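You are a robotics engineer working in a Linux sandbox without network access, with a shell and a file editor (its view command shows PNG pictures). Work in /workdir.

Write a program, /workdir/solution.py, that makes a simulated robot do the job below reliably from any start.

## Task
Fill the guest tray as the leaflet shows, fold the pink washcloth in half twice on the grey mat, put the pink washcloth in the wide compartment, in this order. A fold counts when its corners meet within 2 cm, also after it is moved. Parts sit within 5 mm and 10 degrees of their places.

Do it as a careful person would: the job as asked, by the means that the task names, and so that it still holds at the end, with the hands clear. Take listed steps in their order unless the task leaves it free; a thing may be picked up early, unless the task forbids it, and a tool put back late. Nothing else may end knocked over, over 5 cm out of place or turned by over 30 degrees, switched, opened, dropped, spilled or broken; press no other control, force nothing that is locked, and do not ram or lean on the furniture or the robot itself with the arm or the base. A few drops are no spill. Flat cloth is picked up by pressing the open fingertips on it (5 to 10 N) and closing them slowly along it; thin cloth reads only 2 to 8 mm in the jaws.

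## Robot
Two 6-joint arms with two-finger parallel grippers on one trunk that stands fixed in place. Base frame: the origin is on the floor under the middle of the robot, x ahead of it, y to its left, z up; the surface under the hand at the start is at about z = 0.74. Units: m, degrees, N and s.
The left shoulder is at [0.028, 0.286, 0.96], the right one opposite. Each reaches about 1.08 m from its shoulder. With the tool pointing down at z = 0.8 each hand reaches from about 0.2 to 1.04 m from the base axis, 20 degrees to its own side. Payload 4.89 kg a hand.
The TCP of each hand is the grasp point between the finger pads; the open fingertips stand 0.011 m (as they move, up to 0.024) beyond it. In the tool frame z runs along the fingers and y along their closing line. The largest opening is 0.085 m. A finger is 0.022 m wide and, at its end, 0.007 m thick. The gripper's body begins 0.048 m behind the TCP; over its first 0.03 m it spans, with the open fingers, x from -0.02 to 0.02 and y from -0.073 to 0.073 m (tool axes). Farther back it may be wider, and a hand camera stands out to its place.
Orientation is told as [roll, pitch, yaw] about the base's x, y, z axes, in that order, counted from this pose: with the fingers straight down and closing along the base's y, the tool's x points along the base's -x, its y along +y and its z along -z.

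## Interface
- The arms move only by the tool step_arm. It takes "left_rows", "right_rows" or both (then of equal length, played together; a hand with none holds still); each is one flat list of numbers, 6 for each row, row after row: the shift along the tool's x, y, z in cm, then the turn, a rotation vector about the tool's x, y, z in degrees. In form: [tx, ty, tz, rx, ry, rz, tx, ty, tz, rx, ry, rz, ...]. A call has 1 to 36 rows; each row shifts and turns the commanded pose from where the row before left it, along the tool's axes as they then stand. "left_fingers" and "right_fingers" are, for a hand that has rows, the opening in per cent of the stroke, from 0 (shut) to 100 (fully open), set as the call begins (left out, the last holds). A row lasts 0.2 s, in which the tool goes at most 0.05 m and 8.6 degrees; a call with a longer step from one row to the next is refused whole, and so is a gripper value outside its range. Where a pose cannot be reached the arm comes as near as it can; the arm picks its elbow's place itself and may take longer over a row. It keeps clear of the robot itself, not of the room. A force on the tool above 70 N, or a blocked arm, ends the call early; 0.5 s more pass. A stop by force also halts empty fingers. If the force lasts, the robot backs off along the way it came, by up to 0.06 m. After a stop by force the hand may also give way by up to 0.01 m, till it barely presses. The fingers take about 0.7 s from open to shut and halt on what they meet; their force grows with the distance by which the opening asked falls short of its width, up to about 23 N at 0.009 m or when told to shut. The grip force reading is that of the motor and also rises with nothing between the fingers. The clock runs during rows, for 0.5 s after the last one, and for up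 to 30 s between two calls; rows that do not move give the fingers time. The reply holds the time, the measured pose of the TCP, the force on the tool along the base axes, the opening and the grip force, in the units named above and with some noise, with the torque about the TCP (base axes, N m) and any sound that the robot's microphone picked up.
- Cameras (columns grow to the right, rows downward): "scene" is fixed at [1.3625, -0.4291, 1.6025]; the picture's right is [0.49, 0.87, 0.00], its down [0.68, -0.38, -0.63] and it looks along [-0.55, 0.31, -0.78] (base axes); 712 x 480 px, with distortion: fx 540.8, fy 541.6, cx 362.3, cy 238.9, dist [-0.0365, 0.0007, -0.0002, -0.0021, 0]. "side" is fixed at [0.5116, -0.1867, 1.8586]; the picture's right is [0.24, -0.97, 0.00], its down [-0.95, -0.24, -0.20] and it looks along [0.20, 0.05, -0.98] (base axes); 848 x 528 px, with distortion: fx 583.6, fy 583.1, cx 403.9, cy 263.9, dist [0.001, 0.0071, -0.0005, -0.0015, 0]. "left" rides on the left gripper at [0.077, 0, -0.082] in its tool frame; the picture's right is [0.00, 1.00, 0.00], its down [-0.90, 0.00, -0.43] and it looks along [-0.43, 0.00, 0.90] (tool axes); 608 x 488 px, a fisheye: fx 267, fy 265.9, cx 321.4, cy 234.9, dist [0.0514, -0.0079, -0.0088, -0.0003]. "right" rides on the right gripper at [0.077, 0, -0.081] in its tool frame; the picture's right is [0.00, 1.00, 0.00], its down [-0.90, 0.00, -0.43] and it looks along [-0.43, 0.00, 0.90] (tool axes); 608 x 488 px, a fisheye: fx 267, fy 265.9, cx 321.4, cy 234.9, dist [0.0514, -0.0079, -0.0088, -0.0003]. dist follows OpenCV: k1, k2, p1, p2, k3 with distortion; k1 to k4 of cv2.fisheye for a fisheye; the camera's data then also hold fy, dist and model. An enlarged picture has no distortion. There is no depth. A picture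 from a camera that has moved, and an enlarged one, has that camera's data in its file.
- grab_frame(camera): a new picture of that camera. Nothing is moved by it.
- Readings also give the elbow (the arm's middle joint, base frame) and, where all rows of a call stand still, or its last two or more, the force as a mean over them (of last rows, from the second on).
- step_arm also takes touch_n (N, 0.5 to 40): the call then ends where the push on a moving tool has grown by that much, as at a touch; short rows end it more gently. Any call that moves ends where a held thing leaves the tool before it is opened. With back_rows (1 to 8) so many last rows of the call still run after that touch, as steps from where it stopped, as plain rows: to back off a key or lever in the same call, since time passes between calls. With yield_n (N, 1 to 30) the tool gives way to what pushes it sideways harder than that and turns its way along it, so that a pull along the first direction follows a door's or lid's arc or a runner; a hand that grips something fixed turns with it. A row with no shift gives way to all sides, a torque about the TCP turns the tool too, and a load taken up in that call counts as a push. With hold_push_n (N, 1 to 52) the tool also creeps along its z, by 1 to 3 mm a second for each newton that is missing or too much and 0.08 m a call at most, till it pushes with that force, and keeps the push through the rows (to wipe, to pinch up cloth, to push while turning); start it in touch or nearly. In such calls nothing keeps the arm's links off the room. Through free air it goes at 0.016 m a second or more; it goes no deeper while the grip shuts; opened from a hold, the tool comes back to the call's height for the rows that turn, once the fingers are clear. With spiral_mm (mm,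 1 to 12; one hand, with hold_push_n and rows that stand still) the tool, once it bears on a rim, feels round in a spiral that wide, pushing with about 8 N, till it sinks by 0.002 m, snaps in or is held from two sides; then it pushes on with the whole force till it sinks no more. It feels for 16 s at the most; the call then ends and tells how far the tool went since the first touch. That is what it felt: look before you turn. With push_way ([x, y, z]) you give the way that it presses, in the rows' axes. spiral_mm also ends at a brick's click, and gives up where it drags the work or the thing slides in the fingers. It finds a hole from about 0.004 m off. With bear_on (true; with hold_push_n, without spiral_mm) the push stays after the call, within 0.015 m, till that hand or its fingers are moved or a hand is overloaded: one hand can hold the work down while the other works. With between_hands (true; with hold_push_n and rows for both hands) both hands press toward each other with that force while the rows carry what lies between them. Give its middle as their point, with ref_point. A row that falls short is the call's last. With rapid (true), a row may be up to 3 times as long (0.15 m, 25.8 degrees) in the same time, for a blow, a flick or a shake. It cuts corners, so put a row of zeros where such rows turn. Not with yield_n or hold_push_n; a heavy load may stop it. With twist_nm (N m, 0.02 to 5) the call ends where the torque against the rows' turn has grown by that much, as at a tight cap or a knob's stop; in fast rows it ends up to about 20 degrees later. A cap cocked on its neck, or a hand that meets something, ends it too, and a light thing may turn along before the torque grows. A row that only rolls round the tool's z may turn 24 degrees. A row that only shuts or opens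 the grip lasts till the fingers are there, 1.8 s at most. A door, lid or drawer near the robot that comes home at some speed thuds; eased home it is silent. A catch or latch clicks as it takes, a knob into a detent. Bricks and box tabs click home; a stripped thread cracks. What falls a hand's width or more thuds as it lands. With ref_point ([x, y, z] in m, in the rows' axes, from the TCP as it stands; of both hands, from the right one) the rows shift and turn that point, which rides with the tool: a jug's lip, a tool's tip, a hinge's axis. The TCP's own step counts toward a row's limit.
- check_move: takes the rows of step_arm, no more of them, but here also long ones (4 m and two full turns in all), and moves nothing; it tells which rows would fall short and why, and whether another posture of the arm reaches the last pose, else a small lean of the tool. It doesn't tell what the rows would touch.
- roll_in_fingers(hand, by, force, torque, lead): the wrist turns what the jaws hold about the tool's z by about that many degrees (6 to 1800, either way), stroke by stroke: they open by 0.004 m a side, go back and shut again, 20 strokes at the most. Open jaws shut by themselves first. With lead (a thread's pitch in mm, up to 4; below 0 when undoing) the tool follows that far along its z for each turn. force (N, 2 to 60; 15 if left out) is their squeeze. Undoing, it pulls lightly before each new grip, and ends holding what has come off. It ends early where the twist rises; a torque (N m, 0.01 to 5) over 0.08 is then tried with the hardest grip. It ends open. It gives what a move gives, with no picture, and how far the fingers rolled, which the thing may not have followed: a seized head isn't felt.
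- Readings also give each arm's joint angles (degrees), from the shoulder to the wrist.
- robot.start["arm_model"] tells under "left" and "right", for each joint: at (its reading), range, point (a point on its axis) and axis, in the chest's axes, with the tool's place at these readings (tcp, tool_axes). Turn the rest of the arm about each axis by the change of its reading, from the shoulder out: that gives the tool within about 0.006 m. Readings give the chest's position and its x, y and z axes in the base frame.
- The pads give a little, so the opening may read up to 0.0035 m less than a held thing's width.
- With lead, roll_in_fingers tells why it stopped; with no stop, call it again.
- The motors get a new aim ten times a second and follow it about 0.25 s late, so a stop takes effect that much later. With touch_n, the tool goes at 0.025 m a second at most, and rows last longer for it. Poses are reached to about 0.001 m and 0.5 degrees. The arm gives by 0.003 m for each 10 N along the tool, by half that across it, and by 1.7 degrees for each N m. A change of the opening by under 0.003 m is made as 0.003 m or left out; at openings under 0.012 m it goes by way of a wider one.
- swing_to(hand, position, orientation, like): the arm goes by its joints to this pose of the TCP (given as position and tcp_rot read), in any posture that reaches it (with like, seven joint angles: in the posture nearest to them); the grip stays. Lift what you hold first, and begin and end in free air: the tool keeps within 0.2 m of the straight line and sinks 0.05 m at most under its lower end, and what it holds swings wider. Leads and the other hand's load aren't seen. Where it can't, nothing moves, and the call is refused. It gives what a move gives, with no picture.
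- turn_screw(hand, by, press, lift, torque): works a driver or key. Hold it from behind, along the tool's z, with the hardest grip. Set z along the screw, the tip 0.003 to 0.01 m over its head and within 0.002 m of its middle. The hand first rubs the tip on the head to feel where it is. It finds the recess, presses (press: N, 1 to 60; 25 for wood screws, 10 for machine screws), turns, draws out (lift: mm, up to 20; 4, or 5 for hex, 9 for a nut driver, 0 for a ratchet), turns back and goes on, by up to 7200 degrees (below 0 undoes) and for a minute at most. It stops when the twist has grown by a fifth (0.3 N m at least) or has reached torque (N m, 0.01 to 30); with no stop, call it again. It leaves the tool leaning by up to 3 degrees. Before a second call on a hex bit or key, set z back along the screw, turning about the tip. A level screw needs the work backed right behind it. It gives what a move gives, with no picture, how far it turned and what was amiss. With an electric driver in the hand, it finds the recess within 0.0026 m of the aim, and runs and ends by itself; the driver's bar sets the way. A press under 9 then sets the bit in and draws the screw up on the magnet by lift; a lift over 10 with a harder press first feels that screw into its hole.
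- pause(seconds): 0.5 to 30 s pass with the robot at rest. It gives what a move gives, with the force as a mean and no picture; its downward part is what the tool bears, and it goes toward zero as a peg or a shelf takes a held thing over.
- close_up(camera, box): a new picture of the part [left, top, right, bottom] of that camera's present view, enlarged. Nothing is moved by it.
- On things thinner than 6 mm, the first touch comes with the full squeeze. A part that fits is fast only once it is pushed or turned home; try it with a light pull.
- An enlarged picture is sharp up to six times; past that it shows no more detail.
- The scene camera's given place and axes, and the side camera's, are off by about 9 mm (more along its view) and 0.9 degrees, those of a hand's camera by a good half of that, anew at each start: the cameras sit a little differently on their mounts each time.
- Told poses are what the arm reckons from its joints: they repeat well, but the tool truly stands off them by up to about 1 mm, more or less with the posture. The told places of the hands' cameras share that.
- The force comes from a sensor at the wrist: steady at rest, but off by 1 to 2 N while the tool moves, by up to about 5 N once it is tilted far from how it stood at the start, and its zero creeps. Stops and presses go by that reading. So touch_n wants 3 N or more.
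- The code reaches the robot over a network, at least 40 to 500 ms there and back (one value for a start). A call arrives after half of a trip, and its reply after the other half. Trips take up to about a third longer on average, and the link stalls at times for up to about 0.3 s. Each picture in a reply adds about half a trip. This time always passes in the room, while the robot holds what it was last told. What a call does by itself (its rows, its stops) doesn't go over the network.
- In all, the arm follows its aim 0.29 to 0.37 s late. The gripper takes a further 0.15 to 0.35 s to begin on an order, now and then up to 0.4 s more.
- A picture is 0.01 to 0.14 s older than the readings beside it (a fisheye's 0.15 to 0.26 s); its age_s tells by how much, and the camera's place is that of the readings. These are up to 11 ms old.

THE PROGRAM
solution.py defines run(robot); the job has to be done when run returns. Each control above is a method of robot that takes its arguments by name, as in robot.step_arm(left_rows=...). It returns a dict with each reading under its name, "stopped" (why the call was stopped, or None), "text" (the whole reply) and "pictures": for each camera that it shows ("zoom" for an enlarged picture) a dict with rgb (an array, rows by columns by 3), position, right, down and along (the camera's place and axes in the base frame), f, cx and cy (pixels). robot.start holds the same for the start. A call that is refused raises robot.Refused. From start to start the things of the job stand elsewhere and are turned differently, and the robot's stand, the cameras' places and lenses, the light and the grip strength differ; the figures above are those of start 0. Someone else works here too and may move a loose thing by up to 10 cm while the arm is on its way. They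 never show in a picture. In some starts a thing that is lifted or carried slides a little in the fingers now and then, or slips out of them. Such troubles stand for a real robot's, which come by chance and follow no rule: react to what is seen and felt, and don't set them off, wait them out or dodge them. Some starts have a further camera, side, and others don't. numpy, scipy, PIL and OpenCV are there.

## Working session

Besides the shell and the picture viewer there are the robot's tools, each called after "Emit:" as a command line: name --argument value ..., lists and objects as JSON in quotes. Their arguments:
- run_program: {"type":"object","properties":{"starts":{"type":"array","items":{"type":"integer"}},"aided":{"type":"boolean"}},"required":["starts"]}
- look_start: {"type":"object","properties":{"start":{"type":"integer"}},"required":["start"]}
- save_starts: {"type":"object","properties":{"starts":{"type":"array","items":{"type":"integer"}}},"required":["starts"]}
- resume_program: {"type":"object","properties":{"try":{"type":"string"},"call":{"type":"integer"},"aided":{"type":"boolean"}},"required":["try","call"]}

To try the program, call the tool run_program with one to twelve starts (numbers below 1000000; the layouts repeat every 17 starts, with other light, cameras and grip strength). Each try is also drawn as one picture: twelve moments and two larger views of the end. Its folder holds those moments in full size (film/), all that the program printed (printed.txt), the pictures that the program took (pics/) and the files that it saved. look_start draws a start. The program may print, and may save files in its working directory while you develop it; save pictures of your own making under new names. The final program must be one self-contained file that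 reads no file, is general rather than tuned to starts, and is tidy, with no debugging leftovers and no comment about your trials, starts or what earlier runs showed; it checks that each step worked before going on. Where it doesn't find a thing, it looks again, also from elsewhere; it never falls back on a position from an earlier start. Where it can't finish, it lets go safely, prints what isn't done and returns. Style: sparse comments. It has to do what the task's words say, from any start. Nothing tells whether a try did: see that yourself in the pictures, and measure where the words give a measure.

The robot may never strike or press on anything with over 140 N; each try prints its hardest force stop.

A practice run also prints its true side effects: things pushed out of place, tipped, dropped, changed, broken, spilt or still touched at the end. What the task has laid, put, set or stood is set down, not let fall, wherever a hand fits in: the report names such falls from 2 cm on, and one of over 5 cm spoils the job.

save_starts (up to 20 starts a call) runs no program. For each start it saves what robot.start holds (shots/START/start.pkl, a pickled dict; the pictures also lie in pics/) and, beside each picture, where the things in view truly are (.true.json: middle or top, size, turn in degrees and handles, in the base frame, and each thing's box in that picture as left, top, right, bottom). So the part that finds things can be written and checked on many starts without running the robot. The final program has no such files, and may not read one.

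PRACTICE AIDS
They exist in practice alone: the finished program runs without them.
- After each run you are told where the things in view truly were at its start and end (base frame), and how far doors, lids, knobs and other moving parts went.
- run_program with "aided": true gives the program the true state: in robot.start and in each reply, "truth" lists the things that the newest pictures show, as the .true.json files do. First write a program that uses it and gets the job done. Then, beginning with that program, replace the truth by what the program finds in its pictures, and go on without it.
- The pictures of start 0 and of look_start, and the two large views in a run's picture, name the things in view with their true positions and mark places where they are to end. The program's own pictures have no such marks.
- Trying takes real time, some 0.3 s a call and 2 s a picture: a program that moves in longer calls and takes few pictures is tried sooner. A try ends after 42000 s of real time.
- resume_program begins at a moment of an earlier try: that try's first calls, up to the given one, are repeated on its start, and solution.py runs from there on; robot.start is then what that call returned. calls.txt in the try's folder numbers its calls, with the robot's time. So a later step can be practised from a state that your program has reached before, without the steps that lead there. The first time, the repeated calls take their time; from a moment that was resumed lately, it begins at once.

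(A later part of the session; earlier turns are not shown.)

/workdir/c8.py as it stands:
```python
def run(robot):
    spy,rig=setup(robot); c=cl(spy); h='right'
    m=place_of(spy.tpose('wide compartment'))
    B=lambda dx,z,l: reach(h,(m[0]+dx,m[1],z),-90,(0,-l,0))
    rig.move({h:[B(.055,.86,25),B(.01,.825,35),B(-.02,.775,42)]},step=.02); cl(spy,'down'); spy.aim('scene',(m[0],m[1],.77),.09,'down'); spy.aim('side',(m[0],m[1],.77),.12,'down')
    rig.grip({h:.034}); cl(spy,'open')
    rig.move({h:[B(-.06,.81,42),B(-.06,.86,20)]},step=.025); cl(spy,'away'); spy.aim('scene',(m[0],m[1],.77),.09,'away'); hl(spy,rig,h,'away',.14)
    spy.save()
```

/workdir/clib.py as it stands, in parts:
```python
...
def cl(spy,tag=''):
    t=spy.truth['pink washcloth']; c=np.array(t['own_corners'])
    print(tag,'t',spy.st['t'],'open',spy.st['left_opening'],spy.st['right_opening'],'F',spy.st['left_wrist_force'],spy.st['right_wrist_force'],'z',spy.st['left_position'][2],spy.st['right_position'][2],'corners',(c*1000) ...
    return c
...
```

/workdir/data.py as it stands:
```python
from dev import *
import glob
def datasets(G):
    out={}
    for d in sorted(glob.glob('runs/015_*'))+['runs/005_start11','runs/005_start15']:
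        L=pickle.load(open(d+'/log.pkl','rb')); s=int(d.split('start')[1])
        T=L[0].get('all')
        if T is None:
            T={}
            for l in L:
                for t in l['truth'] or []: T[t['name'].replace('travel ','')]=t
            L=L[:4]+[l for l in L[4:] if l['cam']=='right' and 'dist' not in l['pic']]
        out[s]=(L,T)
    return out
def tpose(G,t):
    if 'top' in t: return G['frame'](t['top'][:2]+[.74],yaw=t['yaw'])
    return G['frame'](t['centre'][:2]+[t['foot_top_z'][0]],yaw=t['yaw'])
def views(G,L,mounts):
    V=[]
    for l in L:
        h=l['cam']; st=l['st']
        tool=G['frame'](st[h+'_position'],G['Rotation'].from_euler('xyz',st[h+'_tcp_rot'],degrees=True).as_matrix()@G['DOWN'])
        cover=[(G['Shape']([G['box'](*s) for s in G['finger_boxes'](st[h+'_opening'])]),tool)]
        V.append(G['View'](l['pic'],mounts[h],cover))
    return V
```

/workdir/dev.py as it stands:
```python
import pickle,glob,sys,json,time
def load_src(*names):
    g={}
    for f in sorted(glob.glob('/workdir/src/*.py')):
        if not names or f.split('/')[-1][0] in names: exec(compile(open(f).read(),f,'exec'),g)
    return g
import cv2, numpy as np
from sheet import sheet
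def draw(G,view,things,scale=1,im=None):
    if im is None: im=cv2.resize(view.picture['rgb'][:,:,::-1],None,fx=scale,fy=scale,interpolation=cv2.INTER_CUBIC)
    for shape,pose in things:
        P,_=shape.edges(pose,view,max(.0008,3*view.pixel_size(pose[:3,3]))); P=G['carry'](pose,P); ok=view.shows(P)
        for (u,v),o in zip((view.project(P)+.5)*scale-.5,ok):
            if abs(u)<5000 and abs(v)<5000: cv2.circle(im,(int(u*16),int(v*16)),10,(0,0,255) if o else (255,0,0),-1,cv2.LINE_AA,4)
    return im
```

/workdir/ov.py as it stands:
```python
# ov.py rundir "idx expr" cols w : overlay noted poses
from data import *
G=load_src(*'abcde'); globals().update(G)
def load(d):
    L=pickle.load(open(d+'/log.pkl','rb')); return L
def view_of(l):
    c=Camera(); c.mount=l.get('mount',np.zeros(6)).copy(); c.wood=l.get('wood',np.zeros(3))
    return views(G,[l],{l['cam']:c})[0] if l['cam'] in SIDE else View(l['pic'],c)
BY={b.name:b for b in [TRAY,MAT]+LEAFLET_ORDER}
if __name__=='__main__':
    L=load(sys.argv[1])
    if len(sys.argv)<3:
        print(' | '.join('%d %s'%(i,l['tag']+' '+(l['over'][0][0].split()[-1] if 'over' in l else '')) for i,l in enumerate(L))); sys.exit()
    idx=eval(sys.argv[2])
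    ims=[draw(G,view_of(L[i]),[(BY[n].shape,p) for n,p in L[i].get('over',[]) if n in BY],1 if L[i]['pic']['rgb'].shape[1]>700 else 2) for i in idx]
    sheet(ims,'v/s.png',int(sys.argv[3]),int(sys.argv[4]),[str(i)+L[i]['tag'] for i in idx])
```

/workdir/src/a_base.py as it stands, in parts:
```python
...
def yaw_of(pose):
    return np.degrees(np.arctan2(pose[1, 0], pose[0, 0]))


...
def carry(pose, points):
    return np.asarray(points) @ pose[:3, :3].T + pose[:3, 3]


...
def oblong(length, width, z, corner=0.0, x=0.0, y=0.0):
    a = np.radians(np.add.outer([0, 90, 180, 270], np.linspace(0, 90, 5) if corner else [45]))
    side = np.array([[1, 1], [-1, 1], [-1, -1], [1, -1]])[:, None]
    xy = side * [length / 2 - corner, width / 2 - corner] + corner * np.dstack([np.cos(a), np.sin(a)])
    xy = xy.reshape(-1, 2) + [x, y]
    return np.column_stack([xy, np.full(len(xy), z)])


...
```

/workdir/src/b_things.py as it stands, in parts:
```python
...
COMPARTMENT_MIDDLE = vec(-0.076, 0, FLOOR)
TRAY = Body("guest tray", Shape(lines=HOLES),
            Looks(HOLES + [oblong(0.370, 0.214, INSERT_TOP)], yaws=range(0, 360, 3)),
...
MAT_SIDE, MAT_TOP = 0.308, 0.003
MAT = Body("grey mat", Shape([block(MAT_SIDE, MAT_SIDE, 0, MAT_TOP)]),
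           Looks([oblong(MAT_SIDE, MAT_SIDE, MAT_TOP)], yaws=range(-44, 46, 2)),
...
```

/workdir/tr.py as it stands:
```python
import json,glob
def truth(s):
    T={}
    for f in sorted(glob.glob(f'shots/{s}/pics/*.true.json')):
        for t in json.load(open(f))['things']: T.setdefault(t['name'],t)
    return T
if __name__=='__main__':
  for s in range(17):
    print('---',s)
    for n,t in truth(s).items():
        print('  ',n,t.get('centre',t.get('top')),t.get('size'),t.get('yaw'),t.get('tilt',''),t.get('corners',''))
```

View /workdir/v/s.png

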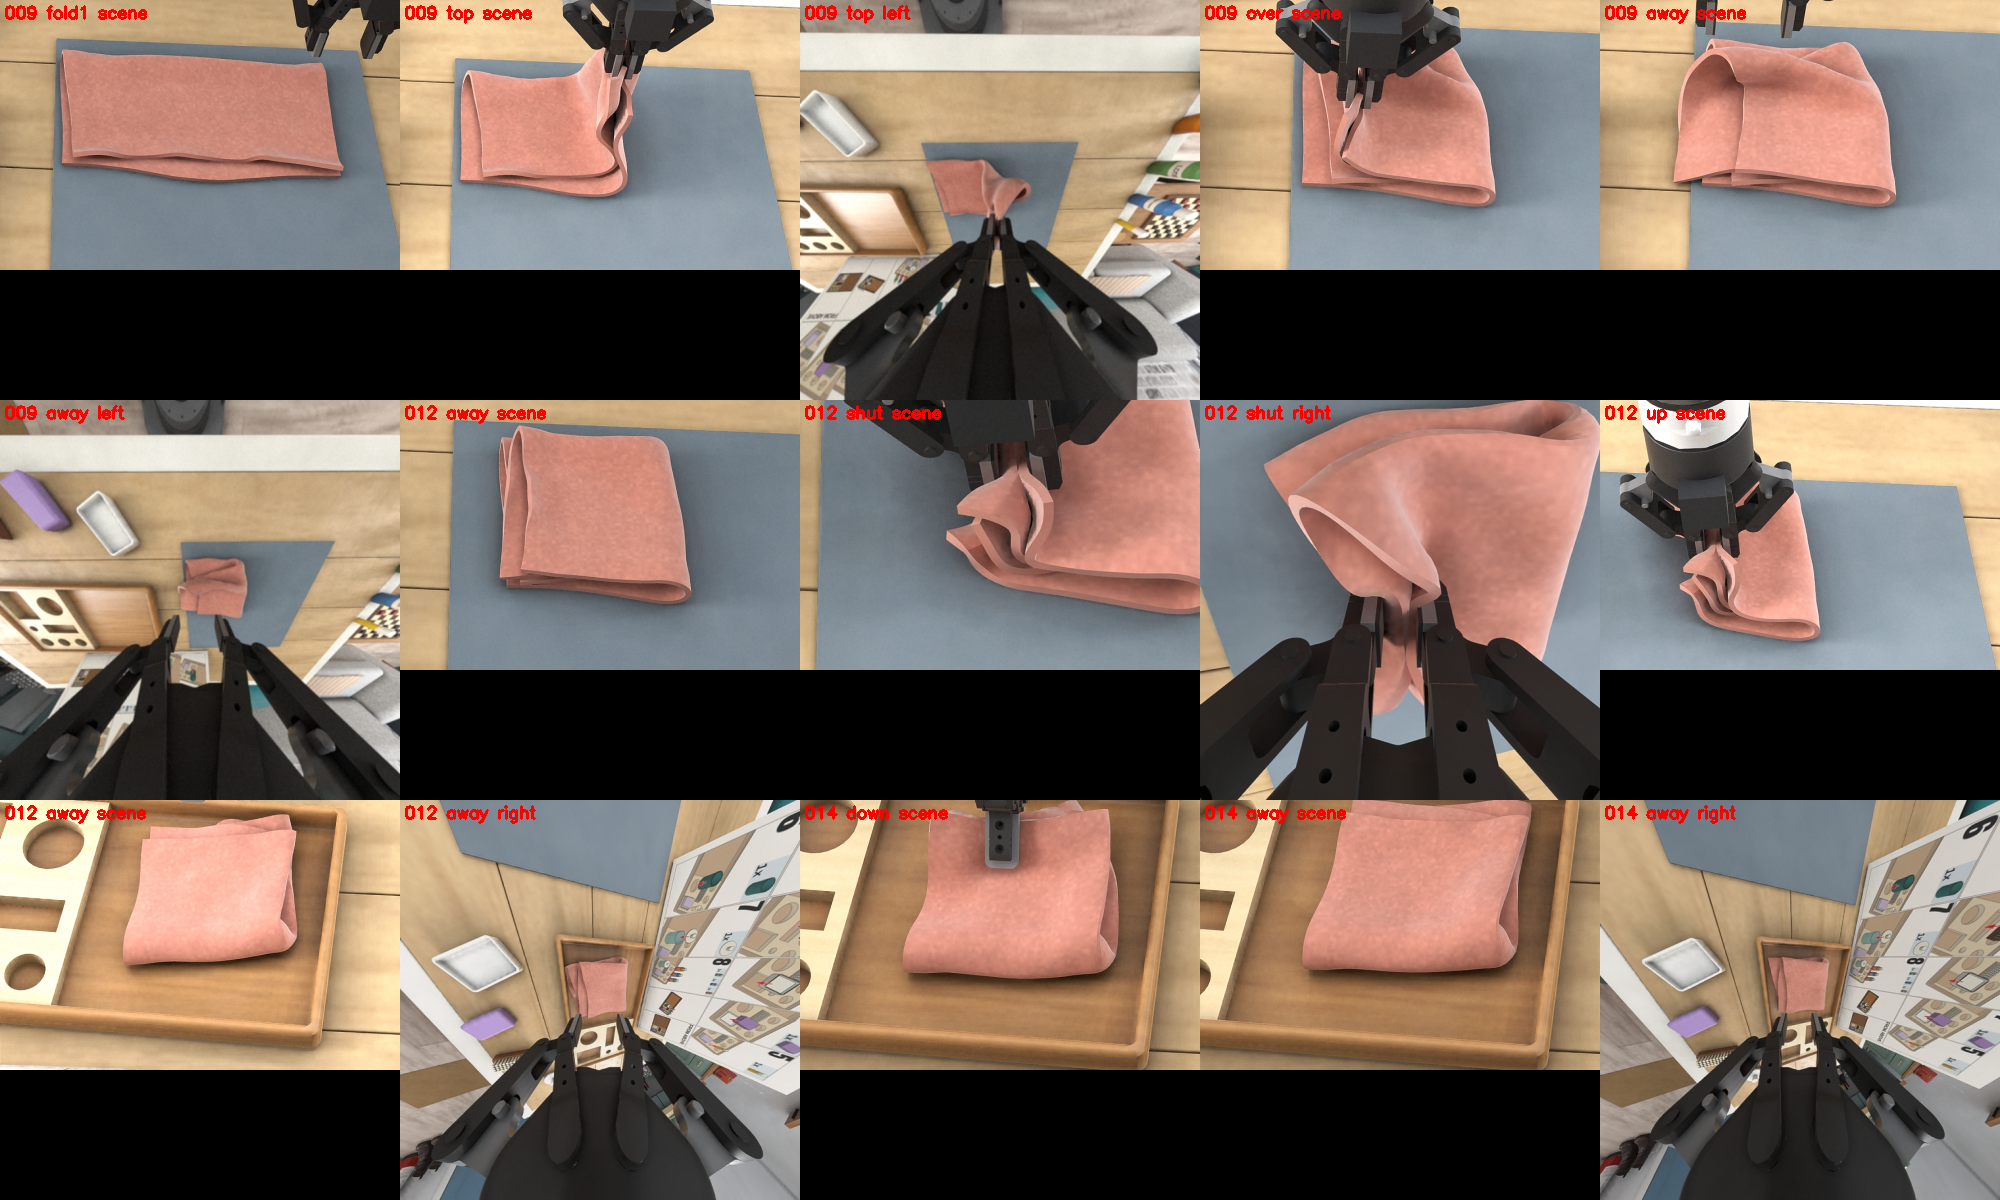

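```bash
cd /workdir && cat > t12.py <<'E'
from data import *
from tr import truth
G=load_src(*'abcdefg'); globals().update(G)
for s in range(17):
    T={k.replace('travel ',''):v for k,v in truth(s).items()}
    m=np.array(T['grey mat']['top']); c=np.array(T['pink washcloth']['own_corners']); tray=tpose(G,T['guest tray'])
    rel=((c-m)[:,:2]*1e3).round().astype(int)
    tl=carry(tray,oblong(.37,.214,0)); 
    print(s,'mat',m[:2],T['grey mat']['yaw'],'corners',rel.tolist(),'tray gap %.0f'%((m[1]-.154-tl[:,1].max())*1e3),'tray',tray[:2,3],round(yaw_of(tray)),'comp',T['wide compartment']['top'][:2])
E
python3 t12.py; python3 ov.py runs/016_start34 "[7,8,9]" 3 660
```

```text
0 mat [0.885 0.145] -90.0 corners [[-148, 116], [-132, -144], [130, -132], [115, 128]] tray gap 35 tray [ 0.858 -0.238] -85 comp [0.852, -0.162]
1 mat [0.885 0.195] -90.0 corners [[-129, 121], [-129, -138], [134, -141], [133, 119]] tray gap 44 tray [ 0.908 -0.192] -92 comp [0.911, -0.116]
2 mat [0.935 0.095] -90.0 corners [[-132, 139], [-124, -120], [139, -115], [130, 145]] tray gap 49 tray [ 0.912 -0.295] -91 comp [0.913, -0.219]
3 mat [0.885 0.195] -90.0 corners [[-139, 128], [-129, -132], [134, -126], [124, 134]] tray gap 61 tray [ 0.887 -0.214] -85 comp [0.88, -0.139]
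4 mat [0.885 0.195] -90.0 corners [[-139, 128], [-129, -132], [134, -126], [124, 134]] tray gap 39 tray [ 0.892 -0.193] -84 comp [0.885, -0.117]
5 mat [0.885 0.245] -90.0 corners [[-131, 114], [-119, -146], [143, -138], [132, 122]] tray gap 39 tray [ 0.899 -0.142] -95 comp [0.905, -0.067]
6 mat [0.885 0.195] -90.0 corners [[-139, 128], [-129, -132], [134, -126], [124, 134]] tray gap 22 tray [ 0.903 -0.168] -89 comp [0.902, -0.092]
7 mat [0.885 0.195] -90.0 corners [[-143, 116], [-131, -144], [131, -136], [120, 124]] tray gap 66 tray [ 0.878 -0.219] -85 comp [0.872, -0.144]
8 mat [0.885 0.195] -90.0 corners [[-140, 117], [-134, -142], [129, -139], [122, 121]] tray gap 75 tray [ 0.918 -0.223] -92 comp [0.92, -0.147]
9 mat [0.885 0.095] -90.0 corners [[-139, 128], [-129, -132], [134, -126], [124, 134]] tray gap 59 tray [ 0.901 -0.317] -81 comp [0.89, -0.242]
10 mat [0.885 0.195] -90.0 corners [[-136, 130], [-118, -129], [144, -114], [126, 145]] tray gap 194 tray [ 0.843 -0.342] 88 comp [0.841, -0.418]
11 mat [0.885 0.145] -90.0 corners [[-133, 140], [-125, -120], [138, -115], [129, 144]] tray gap 72 tray [ 0.905 -0.27 ] -88 comp [0.903, -0.194]
12 mat [0.935 0.145] -90.0 corners [[-139, 128], [-129, -132], [134, -126], [124, 134]] tray gap 41 tray [ 0.904 -0.24 ] 87 comp [0.9, -0.315]
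13 mat [0.885 0.195] -90.0 corners [[-139, 128], [-129, -132], [134, -126], [124, 134]] tray gap 35 tray [ 0.879 -0.186] 86 comp [0.874, -0.262]
14 mat [0.885 0.245] -90.0 corners [[-128, 142], [-116, -117], [147, -108], [134, 151]] tray gap 95 tray [ 0.883 -0.198] -85 comp [0.877, -0.123]
15 mat [0.935 0.245] -90.0 corners [[-131, 114], [-116, -145], [146, -134], [131, 126]] tray gap 161 tray [ 0.92  -0.279] 72 comp [0.897, -0.352]
16 mat [0.885 0.245] -90.0 corners [[-131, 120], [-123, -139], [140, -134], [131, 126]] tray gap 37 tray [ 0.897 -0.133] -91 comp [0.898, -0.057]
```

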